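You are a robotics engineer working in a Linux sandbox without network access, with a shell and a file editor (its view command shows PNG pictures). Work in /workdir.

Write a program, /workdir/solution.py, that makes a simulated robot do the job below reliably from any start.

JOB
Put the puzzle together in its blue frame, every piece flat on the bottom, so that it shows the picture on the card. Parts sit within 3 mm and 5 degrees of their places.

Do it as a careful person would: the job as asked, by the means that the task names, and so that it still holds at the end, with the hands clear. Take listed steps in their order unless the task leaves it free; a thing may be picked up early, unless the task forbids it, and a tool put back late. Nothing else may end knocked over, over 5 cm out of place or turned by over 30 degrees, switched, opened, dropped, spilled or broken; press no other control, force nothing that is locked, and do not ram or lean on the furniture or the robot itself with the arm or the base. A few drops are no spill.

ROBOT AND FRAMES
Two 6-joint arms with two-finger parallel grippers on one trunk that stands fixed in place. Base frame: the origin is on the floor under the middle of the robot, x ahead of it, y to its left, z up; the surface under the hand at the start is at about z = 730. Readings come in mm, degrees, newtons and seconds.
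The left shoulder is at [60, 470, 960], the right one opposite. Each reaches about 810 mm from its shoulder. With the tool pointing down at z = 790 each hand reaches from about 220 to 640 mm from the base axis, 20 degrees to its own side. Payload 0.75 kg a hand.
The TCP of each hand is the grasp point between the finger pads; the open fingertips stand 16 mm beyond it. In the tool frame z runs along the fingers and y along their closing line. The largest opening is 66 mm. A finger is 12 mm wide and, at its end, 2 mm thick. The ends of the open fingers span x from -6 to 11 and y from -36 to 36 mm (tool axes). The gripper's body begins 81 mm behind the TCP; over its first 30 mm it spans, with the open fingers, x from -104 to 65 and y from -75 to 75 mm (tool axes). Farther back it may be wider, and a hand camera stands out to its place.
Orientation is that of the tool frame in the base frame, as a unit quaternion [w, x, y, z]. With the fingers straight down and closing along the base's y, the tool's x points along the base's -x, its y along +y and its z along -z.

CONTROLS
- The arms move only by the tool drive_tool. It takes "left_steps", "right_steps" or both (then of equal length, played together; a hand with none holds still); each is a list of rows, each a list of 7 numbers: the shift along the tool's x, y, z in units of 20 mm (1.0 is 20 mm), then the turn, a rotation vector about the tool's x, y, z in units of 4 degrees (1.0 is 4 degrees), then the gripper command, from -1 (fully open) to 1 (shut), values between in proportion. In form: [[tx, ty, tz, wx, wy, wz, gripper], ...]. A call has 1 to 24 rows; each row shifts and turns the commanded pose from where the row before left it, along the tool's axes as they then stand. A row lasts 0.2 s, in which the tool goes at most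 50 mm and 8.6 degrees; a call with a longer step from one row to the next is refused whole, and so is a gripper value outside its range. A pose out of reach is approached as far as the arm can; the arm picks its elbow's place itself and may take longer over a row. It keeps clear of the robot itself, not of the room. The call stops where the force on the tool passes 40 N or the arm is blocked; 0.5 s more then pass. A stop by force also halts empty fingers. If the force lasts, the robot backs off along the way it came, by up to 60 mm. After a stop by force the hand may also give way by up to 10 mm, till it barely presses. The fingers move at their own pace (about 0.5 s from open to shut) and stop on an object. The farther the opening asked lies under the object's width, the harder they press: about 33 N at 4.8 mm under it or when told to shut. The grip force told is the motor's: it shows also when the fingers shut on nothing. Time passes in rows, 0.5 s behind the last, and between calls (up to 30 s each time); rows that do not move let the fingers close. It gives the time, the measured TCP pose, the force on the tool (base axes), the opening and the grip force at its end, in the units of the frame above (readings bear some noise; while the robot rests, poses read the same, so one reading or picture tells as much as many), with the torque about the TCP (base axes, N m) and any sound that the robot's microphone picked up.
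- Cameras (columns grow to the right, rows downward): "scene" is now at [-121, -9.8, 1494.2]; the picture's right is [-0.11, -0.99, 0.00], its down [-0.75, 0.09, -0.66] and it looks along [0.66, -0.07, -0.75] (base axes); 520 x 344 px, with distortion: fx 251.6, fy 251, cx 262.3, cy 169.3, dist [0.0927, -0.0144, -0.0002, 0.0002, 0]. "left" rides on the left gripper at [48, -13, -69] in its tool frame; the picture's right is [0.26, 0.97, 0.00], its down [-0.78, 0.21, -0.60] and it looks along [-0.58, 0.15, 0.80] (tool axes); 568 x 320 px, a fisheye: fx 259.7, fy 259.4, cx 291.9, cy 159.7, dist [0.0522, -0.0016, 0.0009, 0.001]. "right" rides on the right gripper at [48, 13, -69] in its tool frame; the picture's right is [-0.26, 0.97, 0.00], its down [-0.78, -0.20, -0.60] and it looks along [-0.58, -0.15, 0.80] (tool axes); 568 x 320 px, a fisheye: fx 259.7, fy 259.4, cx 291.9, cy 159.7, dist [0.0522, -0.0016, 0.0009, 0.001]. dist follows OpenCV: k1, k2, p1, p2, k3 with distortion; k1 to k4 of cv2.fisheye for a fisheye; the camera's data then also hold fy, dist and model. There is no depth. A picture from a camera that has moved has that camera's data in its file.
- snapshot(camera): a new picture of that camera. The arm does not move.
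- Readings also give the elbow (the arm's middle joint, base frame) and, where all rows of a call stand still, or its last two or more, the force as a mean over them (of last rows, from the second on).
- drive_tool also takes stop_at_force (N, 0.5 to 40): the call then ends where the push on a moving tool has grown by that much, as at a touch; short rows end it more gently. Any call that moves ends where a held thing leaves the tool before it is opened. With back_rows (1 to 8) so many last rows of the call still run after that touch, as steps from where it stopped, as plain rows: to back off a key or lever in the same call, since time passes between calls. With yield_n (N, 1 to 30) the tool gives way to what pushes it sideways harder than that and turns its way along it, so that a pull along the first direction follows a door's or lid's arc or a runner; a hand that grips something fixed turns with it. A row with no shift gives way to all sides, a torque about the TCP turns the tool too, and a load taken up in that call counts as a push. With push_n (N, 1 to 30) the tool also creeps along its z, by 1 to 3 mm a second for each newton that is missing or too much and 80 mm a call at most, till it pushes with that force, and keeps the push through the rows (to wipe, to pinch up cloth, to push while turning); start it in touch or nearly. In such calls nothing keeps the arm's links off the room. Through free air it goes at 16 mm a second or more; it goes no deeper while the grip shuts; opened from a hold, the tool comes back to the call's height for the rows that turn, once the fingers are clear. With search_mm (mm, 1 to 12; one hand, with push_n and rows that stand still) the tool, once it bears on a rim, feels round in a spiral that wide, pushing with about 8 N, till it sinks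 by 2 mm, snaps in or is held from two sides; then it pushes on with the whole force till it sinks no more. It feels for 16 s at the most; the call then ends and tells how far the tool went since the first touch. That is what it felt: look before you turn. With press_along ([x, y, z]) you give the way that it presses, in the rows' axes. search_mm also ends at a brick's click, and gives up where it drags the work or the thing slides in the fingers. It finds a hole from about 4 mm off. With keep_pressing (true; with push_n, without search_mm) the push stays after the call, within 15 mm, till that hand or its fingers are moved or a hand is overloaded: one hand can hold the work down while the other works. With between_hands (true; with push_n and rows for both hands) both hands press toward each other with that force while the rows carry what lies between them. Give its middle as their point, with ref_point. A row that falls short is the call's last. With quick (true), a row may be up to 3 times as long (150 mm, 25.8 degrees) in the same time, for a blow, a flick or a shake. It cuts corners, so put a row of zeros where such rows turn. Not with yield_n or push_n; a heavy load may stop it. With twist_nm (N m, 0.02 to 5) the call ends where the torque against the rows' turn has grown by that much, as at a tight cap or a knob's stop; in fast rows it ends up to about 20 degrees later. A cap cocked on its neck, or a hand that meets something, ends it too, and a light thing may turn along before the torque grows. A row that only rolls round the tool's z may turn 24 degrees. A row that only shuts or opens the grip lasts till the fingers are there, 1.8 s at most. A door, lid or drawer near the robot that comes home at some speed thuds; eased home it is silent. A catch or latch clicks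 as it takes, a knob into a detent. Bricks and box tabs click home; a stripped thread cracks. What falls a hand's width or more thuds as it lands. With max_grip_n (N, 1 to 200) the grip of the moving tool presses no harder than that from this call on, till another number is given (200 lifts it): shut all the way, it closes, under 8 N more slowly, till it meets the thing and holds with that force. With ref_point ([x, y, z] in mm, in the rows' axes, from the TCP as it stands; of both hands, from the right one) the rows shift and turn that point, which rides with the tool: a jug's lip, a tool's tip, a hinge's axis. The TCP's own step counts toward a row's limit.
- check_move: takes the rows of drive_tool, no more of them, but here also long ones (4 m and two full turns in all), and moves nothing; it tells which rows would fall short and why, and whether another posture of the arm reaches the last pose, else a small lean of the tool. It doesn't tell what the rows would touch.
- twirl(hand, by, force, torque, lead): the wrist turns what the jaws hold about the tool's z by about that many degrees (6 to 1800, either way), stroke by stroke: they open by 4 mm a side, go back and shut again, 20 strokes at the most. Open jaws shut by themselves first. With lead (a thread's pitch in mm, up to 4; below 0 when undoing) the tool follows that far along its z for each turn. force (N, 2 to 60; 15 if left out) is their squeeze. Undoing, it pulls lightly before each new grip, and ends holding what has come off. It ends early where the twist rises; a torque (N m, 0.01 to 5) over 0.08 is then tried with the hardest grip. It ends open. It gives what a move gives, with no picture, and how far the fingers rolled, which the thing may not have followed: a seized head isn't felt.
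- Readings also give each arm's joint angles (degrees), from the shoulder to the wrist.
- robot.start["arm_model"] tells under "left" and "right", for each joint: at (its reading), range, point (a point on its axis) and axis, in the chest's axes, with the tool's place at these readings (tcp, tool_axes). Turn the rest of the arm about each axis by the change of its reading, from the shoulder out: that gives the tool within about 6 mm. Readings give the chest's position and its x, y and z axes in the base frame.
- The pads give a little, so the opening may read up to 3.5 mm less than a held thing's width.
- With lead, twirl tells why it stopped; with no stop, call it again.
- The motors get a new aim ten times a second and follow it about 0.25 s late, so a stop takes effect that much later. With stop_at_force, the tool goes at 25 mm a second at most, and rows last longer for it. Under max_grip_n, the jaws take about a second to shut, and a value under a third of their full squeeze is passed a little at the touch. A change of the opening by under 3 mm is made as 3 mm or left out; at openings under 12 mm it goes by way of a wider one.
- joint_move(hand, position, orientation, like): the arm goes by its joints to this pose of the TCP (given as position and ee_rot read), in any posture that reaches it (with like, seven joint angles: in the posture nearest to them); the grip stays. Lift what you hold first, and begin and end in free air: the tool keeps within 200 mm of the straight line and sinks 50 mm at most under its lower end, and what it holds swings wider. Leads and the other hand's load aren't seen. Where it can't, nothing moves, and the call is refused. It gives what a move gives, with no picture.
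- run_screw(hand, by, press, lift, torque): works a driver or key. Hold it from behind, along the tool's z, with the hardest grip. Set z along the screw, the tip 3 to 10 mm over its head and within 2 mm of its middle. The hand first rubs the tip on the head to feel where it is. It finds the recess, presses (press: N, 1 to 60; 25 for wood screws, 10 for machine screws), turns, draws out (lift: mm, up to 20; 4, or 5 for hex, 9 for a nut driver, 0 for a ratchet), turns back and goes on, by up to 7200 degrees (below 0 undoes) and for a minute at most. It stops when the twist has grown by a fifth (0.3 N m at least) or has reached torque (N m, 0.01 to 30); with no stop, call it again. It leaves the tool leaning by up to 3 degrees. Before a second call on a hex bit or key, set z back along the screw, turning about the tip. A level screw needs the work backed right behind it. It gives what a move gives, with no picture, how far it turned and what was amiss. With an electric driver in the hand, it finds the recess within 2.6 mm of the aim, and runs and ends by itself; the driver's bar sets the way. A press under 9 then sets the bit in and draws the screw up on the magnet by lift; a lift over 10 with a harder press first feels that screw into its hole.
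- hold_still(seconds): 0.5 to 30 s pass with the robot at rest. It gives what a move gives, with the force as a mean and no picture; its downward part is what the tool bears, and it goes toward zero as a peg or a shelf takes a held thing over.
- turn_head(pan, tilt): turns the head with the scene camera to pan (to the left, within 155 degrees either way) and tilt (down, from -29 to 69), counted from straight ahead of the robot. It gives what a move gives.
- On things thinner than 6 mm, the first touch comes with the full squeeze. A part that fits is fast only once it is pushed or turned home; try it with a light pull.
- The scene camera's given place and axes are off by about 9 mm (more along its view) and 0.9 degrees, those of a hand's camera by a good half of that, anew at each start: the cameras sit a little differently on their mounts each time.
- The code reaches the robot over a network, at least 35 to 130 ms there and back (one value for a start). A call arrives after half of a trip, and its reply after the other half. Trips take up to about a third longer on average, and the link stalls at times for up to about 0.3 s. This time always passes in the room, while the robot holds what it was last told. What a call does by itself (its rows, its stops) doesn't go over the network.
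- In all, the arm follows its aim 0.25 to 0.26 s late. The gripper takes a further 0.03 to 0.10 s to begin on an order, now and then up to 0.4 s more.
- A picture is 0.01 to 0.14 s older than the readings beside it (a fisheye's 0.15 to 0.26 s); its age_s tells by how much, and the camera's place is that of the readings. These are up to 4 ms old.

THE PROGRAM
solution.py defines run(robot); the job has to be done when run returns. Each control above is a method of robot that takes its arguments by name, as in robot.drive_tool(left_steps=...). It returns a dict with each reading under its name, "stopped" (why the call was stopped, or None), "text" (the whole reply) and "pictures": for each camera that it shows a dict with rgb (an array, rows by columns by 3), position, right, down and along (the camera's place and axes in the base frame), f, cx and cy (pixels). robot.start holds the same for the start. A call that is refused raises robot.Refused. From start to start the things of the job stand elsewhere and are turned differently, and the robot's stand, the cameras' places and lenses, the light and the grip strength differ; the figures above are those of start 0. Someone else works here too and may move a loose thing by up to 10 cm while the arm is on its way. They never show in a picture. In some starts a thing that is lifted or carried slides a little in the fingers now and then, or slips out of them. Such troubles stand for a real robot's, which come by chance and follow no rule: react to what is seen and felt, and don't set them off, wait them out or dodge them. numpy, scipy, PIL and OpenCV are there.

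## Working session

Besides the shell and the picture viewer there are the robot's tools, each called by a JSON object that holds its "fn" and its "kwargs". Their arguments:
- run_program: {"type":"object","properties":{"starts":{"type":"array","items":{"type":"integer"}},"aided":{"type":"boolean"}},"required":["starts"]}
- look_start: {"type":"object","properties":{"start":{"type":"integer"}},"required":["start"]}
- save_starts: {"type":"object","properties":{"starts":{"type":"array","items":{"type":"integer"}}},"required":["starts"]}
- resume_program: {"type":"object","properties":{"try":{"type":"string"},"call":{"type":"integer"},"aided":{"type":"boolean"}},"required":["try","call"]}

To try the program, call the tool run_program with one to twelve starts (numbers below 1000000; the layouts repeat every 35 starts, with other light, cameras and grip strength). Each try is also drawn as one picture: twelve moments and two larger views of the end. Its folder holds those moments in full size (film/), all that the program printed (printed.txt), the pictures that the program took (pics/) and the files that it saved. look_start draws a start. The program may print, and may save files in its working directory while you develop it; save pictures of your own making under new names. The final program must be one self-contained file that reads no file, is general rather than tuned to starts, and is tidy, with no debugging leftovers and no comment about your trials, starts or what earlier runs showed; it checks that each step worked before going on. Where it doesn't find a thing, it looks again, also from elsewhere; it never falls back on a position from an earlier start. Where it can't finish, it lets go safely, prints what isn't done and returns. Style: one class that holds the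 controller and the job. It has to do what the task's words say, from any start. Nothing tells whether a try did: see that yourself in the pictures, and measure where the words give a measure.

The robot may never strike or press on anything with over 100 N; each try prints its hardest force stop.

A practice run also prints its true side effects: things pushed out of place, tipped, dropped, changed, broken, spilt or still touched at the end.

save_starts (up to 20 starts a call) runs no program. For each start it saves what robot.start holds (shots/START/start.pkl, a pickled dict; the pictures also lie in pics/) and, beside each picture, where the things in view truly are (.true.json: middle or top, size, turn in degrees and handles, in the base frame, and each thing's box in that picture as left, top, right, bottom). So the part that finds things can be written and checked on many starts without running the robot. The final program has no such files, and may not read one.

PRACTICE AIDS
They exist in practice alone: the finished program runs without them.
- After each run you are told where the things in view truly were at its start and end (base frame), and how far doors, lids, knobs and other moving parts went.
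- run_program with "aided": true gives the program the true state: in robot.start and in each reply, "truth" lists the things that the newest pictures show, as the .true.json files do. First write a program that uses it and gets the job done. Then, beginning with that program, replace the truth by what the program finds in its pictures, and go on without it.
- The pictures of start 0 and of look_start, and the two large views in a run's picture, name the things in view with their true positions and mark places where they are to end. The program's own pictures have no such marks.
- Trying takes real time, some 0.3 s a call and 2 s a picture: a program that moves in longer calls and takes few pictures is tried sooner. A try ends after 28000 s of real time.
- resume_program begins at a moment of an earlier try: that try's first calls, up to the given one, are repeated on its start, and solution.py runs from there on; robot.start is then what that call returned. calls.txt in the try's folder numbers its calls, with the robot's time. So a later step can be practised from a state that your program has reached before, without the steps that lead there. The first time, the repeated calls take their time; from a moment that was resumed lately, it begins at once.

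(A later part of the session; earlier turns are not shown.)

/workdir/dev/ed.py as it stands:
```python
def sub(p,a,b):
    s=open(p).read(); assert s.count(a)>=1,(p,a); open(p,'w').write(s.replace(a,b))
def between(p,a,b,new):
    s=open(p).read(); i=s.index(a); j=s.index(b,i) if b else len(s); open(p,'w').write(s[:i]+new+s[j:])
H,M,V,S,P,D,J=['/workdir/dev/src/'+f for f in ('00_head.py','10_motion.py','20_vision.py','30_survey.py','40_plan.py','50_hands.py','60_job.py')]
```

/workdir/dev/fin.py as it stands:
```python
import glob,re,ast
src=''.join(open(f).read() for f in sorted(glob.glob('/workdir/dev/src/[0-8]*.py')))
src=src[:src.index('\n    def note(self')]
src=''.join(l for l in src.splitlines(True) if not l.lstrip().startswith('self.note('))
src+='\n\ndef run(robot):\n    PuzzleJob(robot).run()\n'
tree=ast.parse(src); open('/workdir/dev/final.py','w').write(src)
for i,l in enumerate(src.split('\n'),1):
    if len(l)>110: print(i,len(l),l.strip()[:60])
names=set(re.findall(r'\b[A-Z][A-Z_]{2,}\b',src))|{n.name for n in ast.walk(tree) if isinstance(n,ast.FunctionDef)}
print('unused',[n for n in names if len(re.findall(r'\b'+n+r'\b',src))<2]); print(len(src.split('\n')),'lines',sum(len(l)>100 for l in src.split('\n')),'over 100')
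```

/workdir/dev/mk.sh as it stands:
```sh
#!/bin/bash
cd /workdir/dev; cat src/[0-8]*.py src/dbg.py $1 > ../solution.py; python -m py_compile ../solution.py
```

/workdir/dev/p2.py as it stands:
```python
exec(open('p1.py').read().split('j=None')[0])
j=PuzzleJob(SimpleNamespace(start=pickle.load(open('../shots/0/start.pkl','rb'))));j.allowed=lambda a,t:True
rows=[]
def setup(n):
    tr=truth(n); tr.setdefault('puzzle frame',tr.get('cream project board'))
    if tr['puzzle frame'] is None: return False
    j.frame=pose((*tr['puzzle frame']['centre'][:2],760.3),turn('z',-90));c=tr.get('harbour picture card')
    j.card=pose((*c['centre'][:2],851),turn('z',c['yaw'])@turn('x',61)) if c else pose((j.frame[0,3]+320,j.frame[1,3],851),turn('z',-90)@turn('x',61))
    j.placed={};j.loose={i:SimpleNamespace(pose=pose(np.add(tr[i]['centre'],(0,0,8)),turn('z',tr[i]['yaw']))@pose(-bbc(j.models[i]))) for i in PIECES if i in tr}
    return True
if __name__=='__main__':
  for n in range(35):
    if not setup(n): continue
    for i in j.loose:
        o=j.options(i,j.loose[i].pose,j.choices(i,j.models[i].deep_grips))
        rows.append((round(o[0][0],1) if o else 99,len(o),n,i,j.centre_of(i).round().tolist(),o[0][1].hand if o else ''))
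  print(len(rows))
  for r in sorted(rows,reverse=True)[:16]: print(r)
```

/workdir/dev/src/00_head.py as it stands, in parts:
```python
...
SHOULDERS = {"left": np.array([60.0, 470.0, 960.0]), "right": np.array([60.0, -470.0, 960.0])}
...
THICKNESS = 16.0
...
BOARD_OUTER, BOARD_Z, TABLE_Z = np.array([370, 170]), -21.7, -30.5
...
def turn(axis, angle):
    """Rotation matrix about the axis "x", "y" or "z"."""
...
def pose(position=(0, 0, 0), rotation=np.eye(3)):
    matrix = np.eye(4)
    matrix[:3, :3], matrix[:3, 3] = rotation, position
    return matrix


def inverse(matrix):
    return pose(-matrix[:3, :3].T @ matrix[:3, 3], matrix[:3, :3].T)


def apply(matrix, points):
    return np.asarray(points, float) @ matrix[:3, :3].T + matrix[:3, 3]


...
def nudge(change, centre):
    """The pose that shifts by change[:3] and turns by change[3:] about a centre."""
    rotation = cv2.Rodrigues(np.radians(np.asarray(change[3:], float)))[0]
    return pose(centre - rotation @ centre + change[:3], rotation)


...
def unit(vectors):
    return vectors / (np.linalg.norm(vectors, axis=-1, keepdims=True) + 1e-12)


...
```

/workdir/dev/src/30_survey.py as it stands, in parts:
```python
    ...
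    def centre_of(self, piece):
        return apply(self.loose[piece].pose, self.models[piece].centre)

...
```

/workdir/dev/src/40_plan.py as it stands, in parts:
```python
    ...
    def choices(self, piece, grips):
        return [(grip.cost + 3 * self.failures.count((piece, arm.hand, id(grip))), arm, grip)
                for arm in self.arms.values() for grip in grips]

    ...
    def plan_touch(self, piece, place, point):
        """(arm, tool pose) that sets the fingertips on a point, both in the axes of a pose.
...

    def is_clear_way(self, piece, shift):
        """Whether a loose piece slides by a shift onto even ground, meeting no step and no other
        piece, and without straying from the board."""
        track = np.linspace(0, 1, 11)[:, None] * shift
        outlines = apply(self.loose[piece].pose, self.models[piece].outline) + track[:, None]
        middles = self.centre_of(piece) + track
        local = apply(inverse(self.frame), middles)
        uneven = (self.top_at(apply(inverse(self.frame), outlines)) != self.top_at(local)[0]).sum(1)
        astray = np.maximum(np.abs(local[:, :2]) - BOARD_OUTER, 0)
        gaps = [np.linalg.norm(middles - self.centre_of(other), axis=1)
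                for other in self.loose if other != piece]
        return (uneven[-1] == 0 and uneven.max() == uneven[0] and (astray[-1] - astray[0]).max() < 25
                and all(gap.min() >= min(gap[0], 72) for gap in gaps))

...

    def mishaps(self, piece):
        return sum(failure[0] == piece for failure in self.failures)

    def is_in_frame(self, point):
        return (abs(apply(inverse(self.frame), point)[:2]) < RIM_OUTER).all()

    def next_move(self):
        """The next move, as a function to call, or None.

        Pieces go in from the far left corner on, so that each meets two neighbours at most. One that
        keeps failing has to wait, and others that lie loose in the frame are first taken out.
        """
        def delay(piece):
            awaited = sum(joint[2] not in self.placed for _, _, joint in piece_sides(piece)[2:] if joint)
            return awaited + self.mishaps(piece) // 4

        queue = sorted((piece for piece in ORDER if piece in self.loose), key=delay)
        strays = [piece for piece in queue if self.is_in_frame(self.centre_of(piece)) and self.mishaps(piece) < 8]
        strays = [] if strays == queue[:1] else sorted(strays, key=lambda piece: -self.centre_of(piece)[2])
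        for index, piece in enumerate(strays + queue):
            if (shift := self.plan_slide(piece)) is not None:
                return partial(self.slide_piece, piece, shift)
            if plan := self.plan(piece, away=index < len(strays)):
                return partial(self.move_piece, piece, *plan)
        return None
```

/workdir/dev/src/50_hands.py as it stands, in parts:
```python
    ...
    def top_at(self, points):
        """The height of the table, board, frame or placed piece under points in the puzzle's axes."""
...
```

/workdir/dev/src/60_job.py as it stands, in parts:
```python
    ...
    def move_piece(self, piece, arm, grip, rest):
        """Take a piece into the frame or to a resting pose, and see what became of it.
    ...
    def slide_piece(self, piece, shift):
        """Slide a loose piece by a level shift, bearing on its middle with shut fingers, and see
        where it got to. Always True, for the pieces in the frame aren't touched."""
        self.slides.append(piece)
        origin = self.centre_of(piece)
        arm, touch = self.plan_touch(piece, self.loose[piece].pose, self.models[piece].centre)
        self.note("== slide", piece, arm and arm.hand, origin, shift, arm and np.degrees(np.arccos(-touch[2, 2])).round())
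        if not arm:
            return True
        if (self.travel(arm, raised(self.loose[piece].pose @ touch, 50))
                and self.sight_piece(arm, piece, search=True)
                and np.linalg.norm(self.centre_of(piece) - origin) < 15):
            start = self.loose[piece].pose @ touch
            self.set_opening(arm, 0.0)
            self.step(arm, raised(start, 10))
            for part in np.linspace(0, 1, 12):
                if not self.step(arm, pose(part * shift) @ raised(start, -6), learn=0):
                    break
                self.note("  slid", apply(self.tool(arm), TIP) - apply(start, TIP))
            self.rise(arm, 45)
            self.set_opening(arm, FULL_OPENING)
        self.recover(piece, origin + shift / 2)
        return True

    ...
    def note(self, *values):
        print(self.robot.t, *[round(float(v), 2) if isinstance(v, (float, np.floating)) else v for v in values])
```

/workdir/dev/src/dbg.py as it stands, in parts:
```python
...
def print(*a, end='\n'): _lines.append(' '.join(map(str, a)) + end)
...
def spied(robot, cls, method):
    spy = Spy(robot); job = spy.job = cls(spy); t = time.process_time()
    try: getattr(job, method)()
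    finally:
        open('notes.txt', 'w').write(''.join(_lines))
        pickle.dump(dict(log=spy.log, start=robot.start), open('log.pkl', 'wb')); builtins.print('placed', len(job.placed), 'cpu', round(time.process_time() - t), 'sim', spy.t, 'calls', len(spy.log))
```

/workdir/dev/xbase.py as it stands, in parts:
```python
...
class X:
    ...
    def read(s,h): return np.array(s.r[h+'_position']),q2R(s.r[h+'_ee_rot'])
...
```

```bash
cd /workdir/dev; cat > /tmp/e.py <<'EOF'
from ed import *
between(P, '    def is_clear_way(self, piece, shift):', '    def mishaps(self, piece):', '''    def is_even_way(self, piece, shift):
        """Whether a loose piece would slide by a shift without meeting a step or straying from the
        board, and end with even ground around it for the fingers."""
        model, place = self.models[piece], inverse(self.frame) @ self.loose[piece].pose
        track = np.linspace(0, 1, 11)[:, None] * (shift @ self.frame[:3, :3])
        outline, middles = apply(place, model.outline), apply(place, model.centre) + track
        ground = self.top_at(middles)[0]
        uneven = (self.top_at(outline + track[:, None]) != ground).sum(1)
        around = middles[-1] + (outline - middles[0]) + 7 * unit(outline - middles[0])
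        astray = np.maximum(np.abs(middles[:, :2]) - BOARD_OUTER, 0)
        return (uneven.max() == uneven[0] and (self.top_at(around) == ground).all()
                and (astray[-1] - astray[0]).max() < 25)

    def in_the_way(self, piece, shift):
        """The other loose pieces that a piece would come too near if it slid by a shift."""
        middles = self.centre_of(piece) + np.linspace(0, 1, 11)[:, None] * shift
        gaps = {other: np.linalg.norm(middles - self.centre_of(other), axis=1) for other in self.loose}
        return [other for other, gap in gaps.items() if gap[1:].min() < min(gap[0], 78)]

    def plan_slide(self, piece):
        """For a piece that is hard to grip where it lies, a level shift that helps, else None."""
        def hardship(place, loose):
            options = self.options(piece, place, self.choices(piece, self.models[piece].deep_grips), loose)
            return options[0][0] if options else 20

        now = self.loose[piece].pose
        if (self.slides.count(piece) > 5 or self.is_in_frame(self.centre_of(piece))
                or hardship(now, True) < 8 - 2 * self.mishaps(piece)):
            return None
        shifts = [turn("z", angle)[:, 0] * length for length in (30, 65, 110) for angle in range(0, 360, 10)]
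        rated = [(hardship(pose(shift) @ now, False) + len(self.in_the_way(piece, shift))
                  + np.linalg.norm(shift) / 80, shift) for shift in shifts if self.is_even_way(piece, shift)]
        cost, shift = min(rated, key=lambda each: each[0], default=(np.inf, None))
        self.note("HARD", piece, hardship(now, True), cost, shift)
        return shift if cost < hardship(now, True) - 1 else None

''')
sub(J, '''        """Slide a loose piece by a level shift, bearing on its middle with shut fingers, and see
        where it got to. Always True, for the pieces in the frame aren't touched."""
        self.slides.append(piece)
''', '''        """Slide a loose piece by a level shift, bearing on its middle with shut fingers, and see
        where it got to; or, if another is in the way, lay that one elsewhere.
        False if the pieces in the frame may have been disturbed."""
        self.slides.append(piece)
        if others := self.in_the_way(piece, shift):
            plan = self.plan(others[0], away=True)
            return not plan or self.move_piece(others[0], *plan)
''')
EOF
python < /tmp/e.py; cat > p3.py <<'EOF'
exec(open('p2.py').read().split("if __name__")[0])
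j.robot.t=0
for n in (5,34,21,15,16):
  setup(n)
  for i in j.loose:
    for m in (0,1):
        j.failures=[(i,'left',0)]*m; s=j.plan_slide(i)
        if s is not None: print(n,i,m,j.centre_of(i).round(),s,j.in_the_way(i,s))
j.failures=[]
setup(21)
p=j.loose[10].pose
for d in [(3,4),(-3,-12),(10,-20),(3,-1)]:
  for yaw in (0,-8,-19):
    j.loose[10].pose=pose((*d,0))@p@nudge((0,0,0,0,0,yaw),j.models[10].centre); t0=time.time(); s=j.plan_slide(10); a,t=j.plan_touch(10,j.loose[10].pose,j.models[10].centre)
    print('   ',yaw,j.centre_of(10).round(),np.linalg.norm((j.centre_of(10)-SHOULDERS['left'])[:2]).round(),s,a and (a.hand,np.degrees(np.arccos(-t[2,2])).round()),round(time.time()-t0,1))
EOF
python p3.py
```

```text
0 HARD 3 7.49 1.94 [-49.79  41.78   0.  ]
5 3 1 [534.  78. 755.] [-49.79  41.78   0.  ] []
0 HARD 3 7.45 4.65 [22.23 61.08  0.  ]
34 3 1 [606.  82. 752.] [22.23 61.08  0.  ] []
0 HARD 10 8.49 5.61 [  0. 110.   0.]
21 10 0 [630.  90. 746.] [  0. 110.   0.] [2]
0 HARD 10 8.49 5.61 [  0. 110.   0.]
21 10 1 [630.  90. 746.] [  0. 110.   0.] [2]
0 HARD 1 6.1 3.3 [-95.26  55.     0.  ]
15 1 1 [561. -17. 755.] [-95.26  55.     0.  ] []
0 HARD 10 9.01 5.68 [  0. 110.   0.]
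    0 [633.  94. 746.] 685.0 [  0. 110.   0.] ('left', np.float64(33.0)) 0.3
0 HARD 10 14.13 7.78 [  0. 110.   0.]
    -8 [633.  94. 746.] 685.0 [  0. 110.   0.] ('left', np.float64(33.0)) 0.3
0 HARD 10 14.92 8.45 [11.29 64.01  0.  ]
    -19 [633.  94. 746.] 685.0 [11.29 64.01  0.  ] ('left', np.float64(33.0)) 0.2
0 HARD 10 17.51 5.66 [  0. 110.   0.]
    0 [627.  78. 746.] 689.0 [  0. 110.   0.] ('left', np.float64(33.0)) 0.2
0 HARD 10 20.33 8.62 [ 19.1  108.33   0.  ]
    -8 [627.  78. 746.] 689.0 [ 19.1  108.33   0.  ] ('left', np.float64(33.0)) 0.2
0 HARD 10 20 8.44 [ 19.1  108.33   0.  ]
    -19 [627.  78. 746.] 689.0 [ 19.1  108.33   0.  ] ('left', np.float64(33.0)) 0.2
0 HARD 10 20 7.63 [  0. 110.   0.]
    0 [640.  70. 746.] 705.0 [  0. 110.   0.] None 0.3
0 HARD 10 20 8.52 [  0. 110.   0.]
    -8 [640.  70. 746.] 705.0 [  0. 110.   0.] None 0.3
0 HARD 10 20 8.25 [  0. 110.   0.]
    -19 [640.  70. 746.] 705.0 [  0. 110.   0.] None 0.3
0 HARD 10 17.53 5.76 [  0. 110.   0.]
    0 [633.  89. 746.] 688.0 [  0. 110.   0.] ('left', np.float64(33.0)) 0.3
0 HARD 10 20.34 7.85 [  0. 110.   0.]
    -8 [633.  89. 746.] 688.0 [  0. 110.   0.] ('left', np.float64(33.0)) 0.3
0 HARD 10 20 8.55 [ 19.1  108.33   0.  ]
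    -19 [633.  89. 746.] 688.0 [ 19.1  108.33   0.  ] ('left', np.float64(33.0)) 0.2
```

```bash
cd /workdir/dev; cat > e5.py <<'EOF'
class Short(PuzzleJob):
    def next_move(self):
        return None if 10 in self.placed else super().next_move()
    def slide_piece(self, piece, shift):
        a = self.centre_of(piece); r = super().slide_piece(piece, shift)
        self.note("SLID", piece, shift, self.centre_of(piece) - a if piece in self.loose else None)
        return r
    def assemble(self):
        if np.linalg.norm(self.centre_of(10)[:2] - (630, 90)) < 30:
            return super().assemble()
        for piece in sorted(self.loose, key=lambda p: -min(np.linalg.norm((self.centre_of(p) - s)[:2]) for s in SHOULDERS.values()))[:5]:
            self.failures = [(piece, 'left', 0)] * 4
            shift = self.plan_slide(piece)
            if shift is None:
                shifts = [turn("z", a)[:, 0] * 90 for a in range(0, 360, 40)]
                shifts = [s for s in shifts if self.is_even_way(piece, s) and not self.in_the_way(piece, s) and self.plan_touch(piece, pose(s) @ self.loose[piece].pose, self.models[piece].centre)[0]]
                shift = shifts[0] if shifts else None
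            if shift is not None: self.slide_piece(piece, shift)
def run(robot): spied(robot, Short, 'run')
EOF
./mk.sh e5.py
```

```text
(no output)
```

{"fn": "run_program", "kwargs": {"starts": [21,56,34,5]}}

```text
start 21: the program ran to its end; ended at 350 s after 290 calls; force stops 0; side effects: none; picture: runs/029_start21/film.png
truly, at the start (base frame, mm): puzzle piece middle [332.0, 136.0, 747.0], turned 6.0 degrees; puzzle piece middle [328.0, 40.0, 747.0], turned 68.0 degrees; puzzle piece middle [441.0, -405.0, 747.0], turned -2.0 degrees; puzzle piece middle [414.0, 185.0, 747.0], turned -153.0 degrees; puzzle piece middle [579.0, -603.0, 738.0], turned 60.0 degrees; puzzle piece middle [356.0, -582.0, 738.0], turned 124.0 degrees; puzzle piece middle [603.0, 182.0, 746.0], turned -13.0 degrees; puzzle piece middle [448.0, -573.0, 743.0], turned -7.0 degrees; puzzle piece middle [630.0, 90.0, 738.0], turned 102.0 degrees; puzzle piece middle [434.0, 64.0, 747.0], turned 133.0 degrees; puzzle piece middle [540.0, -342.0, 747.0], turned -163.0 degrees; puzzle piece middle [336.0, -354.0, 747.0], turned 83.0 degrees; puzzle frame middle [430.0, -175.0, 745.0], turned -90.0 degrees; cream project board middle [430.0, -175.0, 737.0], turned -90.0 degrees
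truly, at the end (base frame, mm): puzzle piece middle [331.0, 136.0, 747.0], turned 6.0 degrees; puzzle piece middle [430.0, -98.0, 752.0], turned -90.0 degrees; puzzle piece middle [481.0, -105.0, 752.0], turned -91.0 degrees; puzzle piece middle [413.0, 185.0, 747.0], turned -153.0 degrees; puzzle piece middle [579.0, -603.0, 738.0], turned 60.0 degrees; puzzle piece middle [474.0, -148.0, 752.0], turned -89.0 degrees; puzzle piece middle [506.0, 17.0, 747.0], turned -120.0 degrees; puzzle piece middle [448.0, -573.0, 743.0], turned -7.0 degrees; puzzle piece middle [481.0, -200.0, 752.0], turned -90.0 degrees; puzzle piece middle [433.0, 64.0, 747.0], turned 133.0 degrees; puzzle piece middle [540.0, -342.0, 747.0], turned -163.0 degrees; puzzle piece middle [335.0, -354.0, 747.0], turned 83.0 degrees
placed 4 cpu 16 sim 349.9 calls 290

start 56: the program ran to its end; ended at 303 s after 252 calls; force stops 0; side effects: none; picture: runs/029_start56/film.png
truly, at the start (base frame, mm): puzzle piece middle [332.0, 136.0, 747.0], turned 6.0 degrees; puzzle piece middle [328.0, 40.0, 747.0], turned 68.0 degrees; puzzle piece middle [441.0, -405.0, 747.0], turned -2.0 degrees; puzzle piece middle [414.0, 185.0, 747.0], turned -153.0 degrees; puzzle piece middle [579.0, -603.0, 738.0], turned 60.0 degrees; puzzle piece middle [356.0, -582.0, 738.0], turned 124.0 degrees; puzzle piece middle [603.0, 182.0, 746.0], turned -13.0 degrees; puzzle piece middle [448.0, -573.0, 743.0], turned -7.0 degrees; puzzle piece middle [630.0, 90.0, 738.0], turned 102.0 degrees; puzzle piece middle [434.0, 64.0, 747.0], turned 133.0 degrees; puzzle piece middle [540.0, -342.0, 747.0], turned -163.0 degrees; puzzle piece middle [336.0, -354.0, 747.0], turned 83.0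 degrees; puzzle frame middle [430.0, -175.0, 745.0], turned -90.0 degrees; cream project board middle [430.0, -175.0, 737.0], turned -90.0 degrees
truly, at the end (base frame, mm): puzzle piece middle [332.0, 136.0, 747.0], turned 6.0 degrees; puzzle piece middle [431.0, -98.0, 752.0], turned -90.0 degrees; puzzle piece middle [482.0, -104.0, 752.0], turned -90.0 degrees; puzzle piece middle [414.0, 185.0, 747.0], turned -153.0 degrees; puzzle piece middle [579.0, -603.0, 738.0], turned 60.0 degrees; puzzle piece middle [475.0, -148.0, 752.0], turned -90.0 degrees; puzzle piece middle [506.0, 18.0, 747.0], turned -120.0 degrees; puzzle piece middle [448.0, -573.0, 743.0], turned -7.0 degrees; puzzle piece middle [481.0, -198.0, 752.0], turned -90.0 degrees; puzzle piece middle [434.0, 64.0, 747.0], turned 133.0 degrees; puzzle piece middle [540.0, -342.0, 747.0], turned -163.0 degrees; puzzle piece middle [336.0, -354.0, 747.0], turned 83.0 degrees
placed 4 cpu 14 sim 303.1 calls 252

start 34: the program ran to its end; ended at 129 s after 82 calls; force stops 0; side effects: none; picture: runs/029_start34/film.png
truly, at the start (base frame, mm): puzzle piece middle [332.0, 86.0, 747.0], turned 6.0 degrees; puzzle piece middle [325.0, -30.0, 747.0], turned 104.0 degrees; puzzle piece middle [447.0, -492.0, 747.0], turned -73.0 degrees; puzzle piece middle [430.0, 48.0, 747.0], turned -42.0 degrees; puzzle piece middle [534.0, -567.0, 747.0], turned -123.0 degrees; puzzle piece middle [318.0, -549.0, 747.0], turned 172.0 degrees; puzzle piece middle [389.0, 182.0, 738.0], turned 19.0 degrees; puzzle piece middle [419.0, -585.0, 747.0], turned 21.0 degrees; puzzle piece middle [529.0, -27.0, 747.0], turned -90.0 degrees; puzzle piece middle [613.0, 83.0, 744.0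], turned -80.0 degrees; puzzle piece middle [557.0, -455.0, 747.0], turned -142.0 degrees; puzzle piece middle [331.0, -421.0, 747.0], turned 79.0 degrees; puzzle frame middle [430.0, -225.0, 745.0], turned -90.0 degrees; cream project board middle [430.0, -225.0, 737.0], turned -90.0 degrees
truly, at the end (base frame, mm): puzzle piece middle [332.0, 86.0, 747.0], turned 6.0 degrees; puzzle piece middle [325.0, -30.0, 747.0], turned 104.0 degrees; puzzle piece middle [447.0, -492.0, 747.0], turned -73.0 degrees; puzzle piece middle [417.0, 38.0, 747.0], turned -17.0 degrees; puzzle piece middle [534.0, -567.0, 747.0], turned -123.0 degrees; puzzle piece middle [318.0, -549.0, 747.0], turned 172.0 degrees; puzzle piece middle [389.0, 182.0, 738.0], turned 19.0 degrees; puzzle piece middle [419.0, -585.0, 747.0], turned 21.0 degrees; puzzle piece middle [536.0, 59.0, 747.0], turned -80.0 degrees; puzzle piece middle [628.0, 95.0, 742.0], turned -49.0 degrees; puzzle piece middle [557.0, -455.0, 747.0], turned -142.0 degrees; puzzle piece middle [331.0, -421.0, 747.0], turned 79.0 degrees; puzzle frame middle [430.0, -225.0, 745.0], turned -90.0 degrees; cream project board middle [430.0, -225.0, 737.0], turned -90.0 degrees
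placed 0 cpu 14 sim 129.2 calls 82

start 5: the program ran to its end; ended at 186 s after 123 calls; force stops 0; side effects: none; picture: runs/029_start5/film.png
truly, at the start (base frame, mm): puzzle piece middle [382.0, 186.0, 747.0], turned 6.0 degrees; puzzle piece middle [375.0, 70.0, 747.0], turned 104.0 degrees; puzzle piece middle [476.0, -333.0, 747.0], turned 43.0 degrees; puzzle piece middle [603.0, 282.0, 738.0], turned -121.0 degrees; puzzle piece middle [634.0, -451.0, 747.0], turned -27.0 degrees; puzzle piece middle [391.0, -529.0, 738.0], turned -146.0 degrees; puzzle piece middle [449.0, 272.0, 743.0], turned 100.0 degrees; puzzle piece middle [494.0, -504.0, 745.0], turned -176.0 degrees; puzzle piece middle [566.0, 182.0, 747.0], turned 26.0 degrees; puzzle piece middle [539.0, 83.0, 747.0], turned -44.0 degrees; puzzle piece middle [630.0, -263.0, 747.0], turned -15.0 degrees; puzzle piece middle [381.0, -321.0, 747.0], turned 79.0 degrees; puzzle frame middle [480.0, -125.0, 745.0], turned -90.0 degrees; cream project board middle [480.0, -125.0, 737.0], turned -90.0 degrees
truly, at the end (base frame, mm): puzzle piece middle [382.0, 186.0, 747.0], turned 6.0 degrees; puzzle piece middle [375.0, 70.0, 747.0], turned 104.0 degrees; puzzle piece middle [476.0, -333.0, 747.0], turned 43.0 degrees; puzzle piece middle [603.0, 282.0, 738.0], turned -121.0 degrees; puzzle piece middle [631.0, -443.0, 747.0], turned -26.0 degrees; puzzle piece middle [391.0, -529.0, 738.0], turned -146.0 degrees; puzzle piece middle [449.0, 272.0, 743.0], turned 101.0 degrees; puzzle piece middle [494.0, -504.0, 745.0], turned -176.0 degrees; puzzle piece middle [563.0, 192.0, 747.0], turned 49.0 degrees; puzzle piece middle [537.0, 84.0, 747.0], turned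 -43.0 degrees; puzzle piece middle [625.0, -265.0, 747.0], turned -15.0 degrees; puzzle piece middle [381.0, -321.0, 747.0], turned 79.0 degrees
placed 0 cpu 17 sim 185.9 calls 123
```

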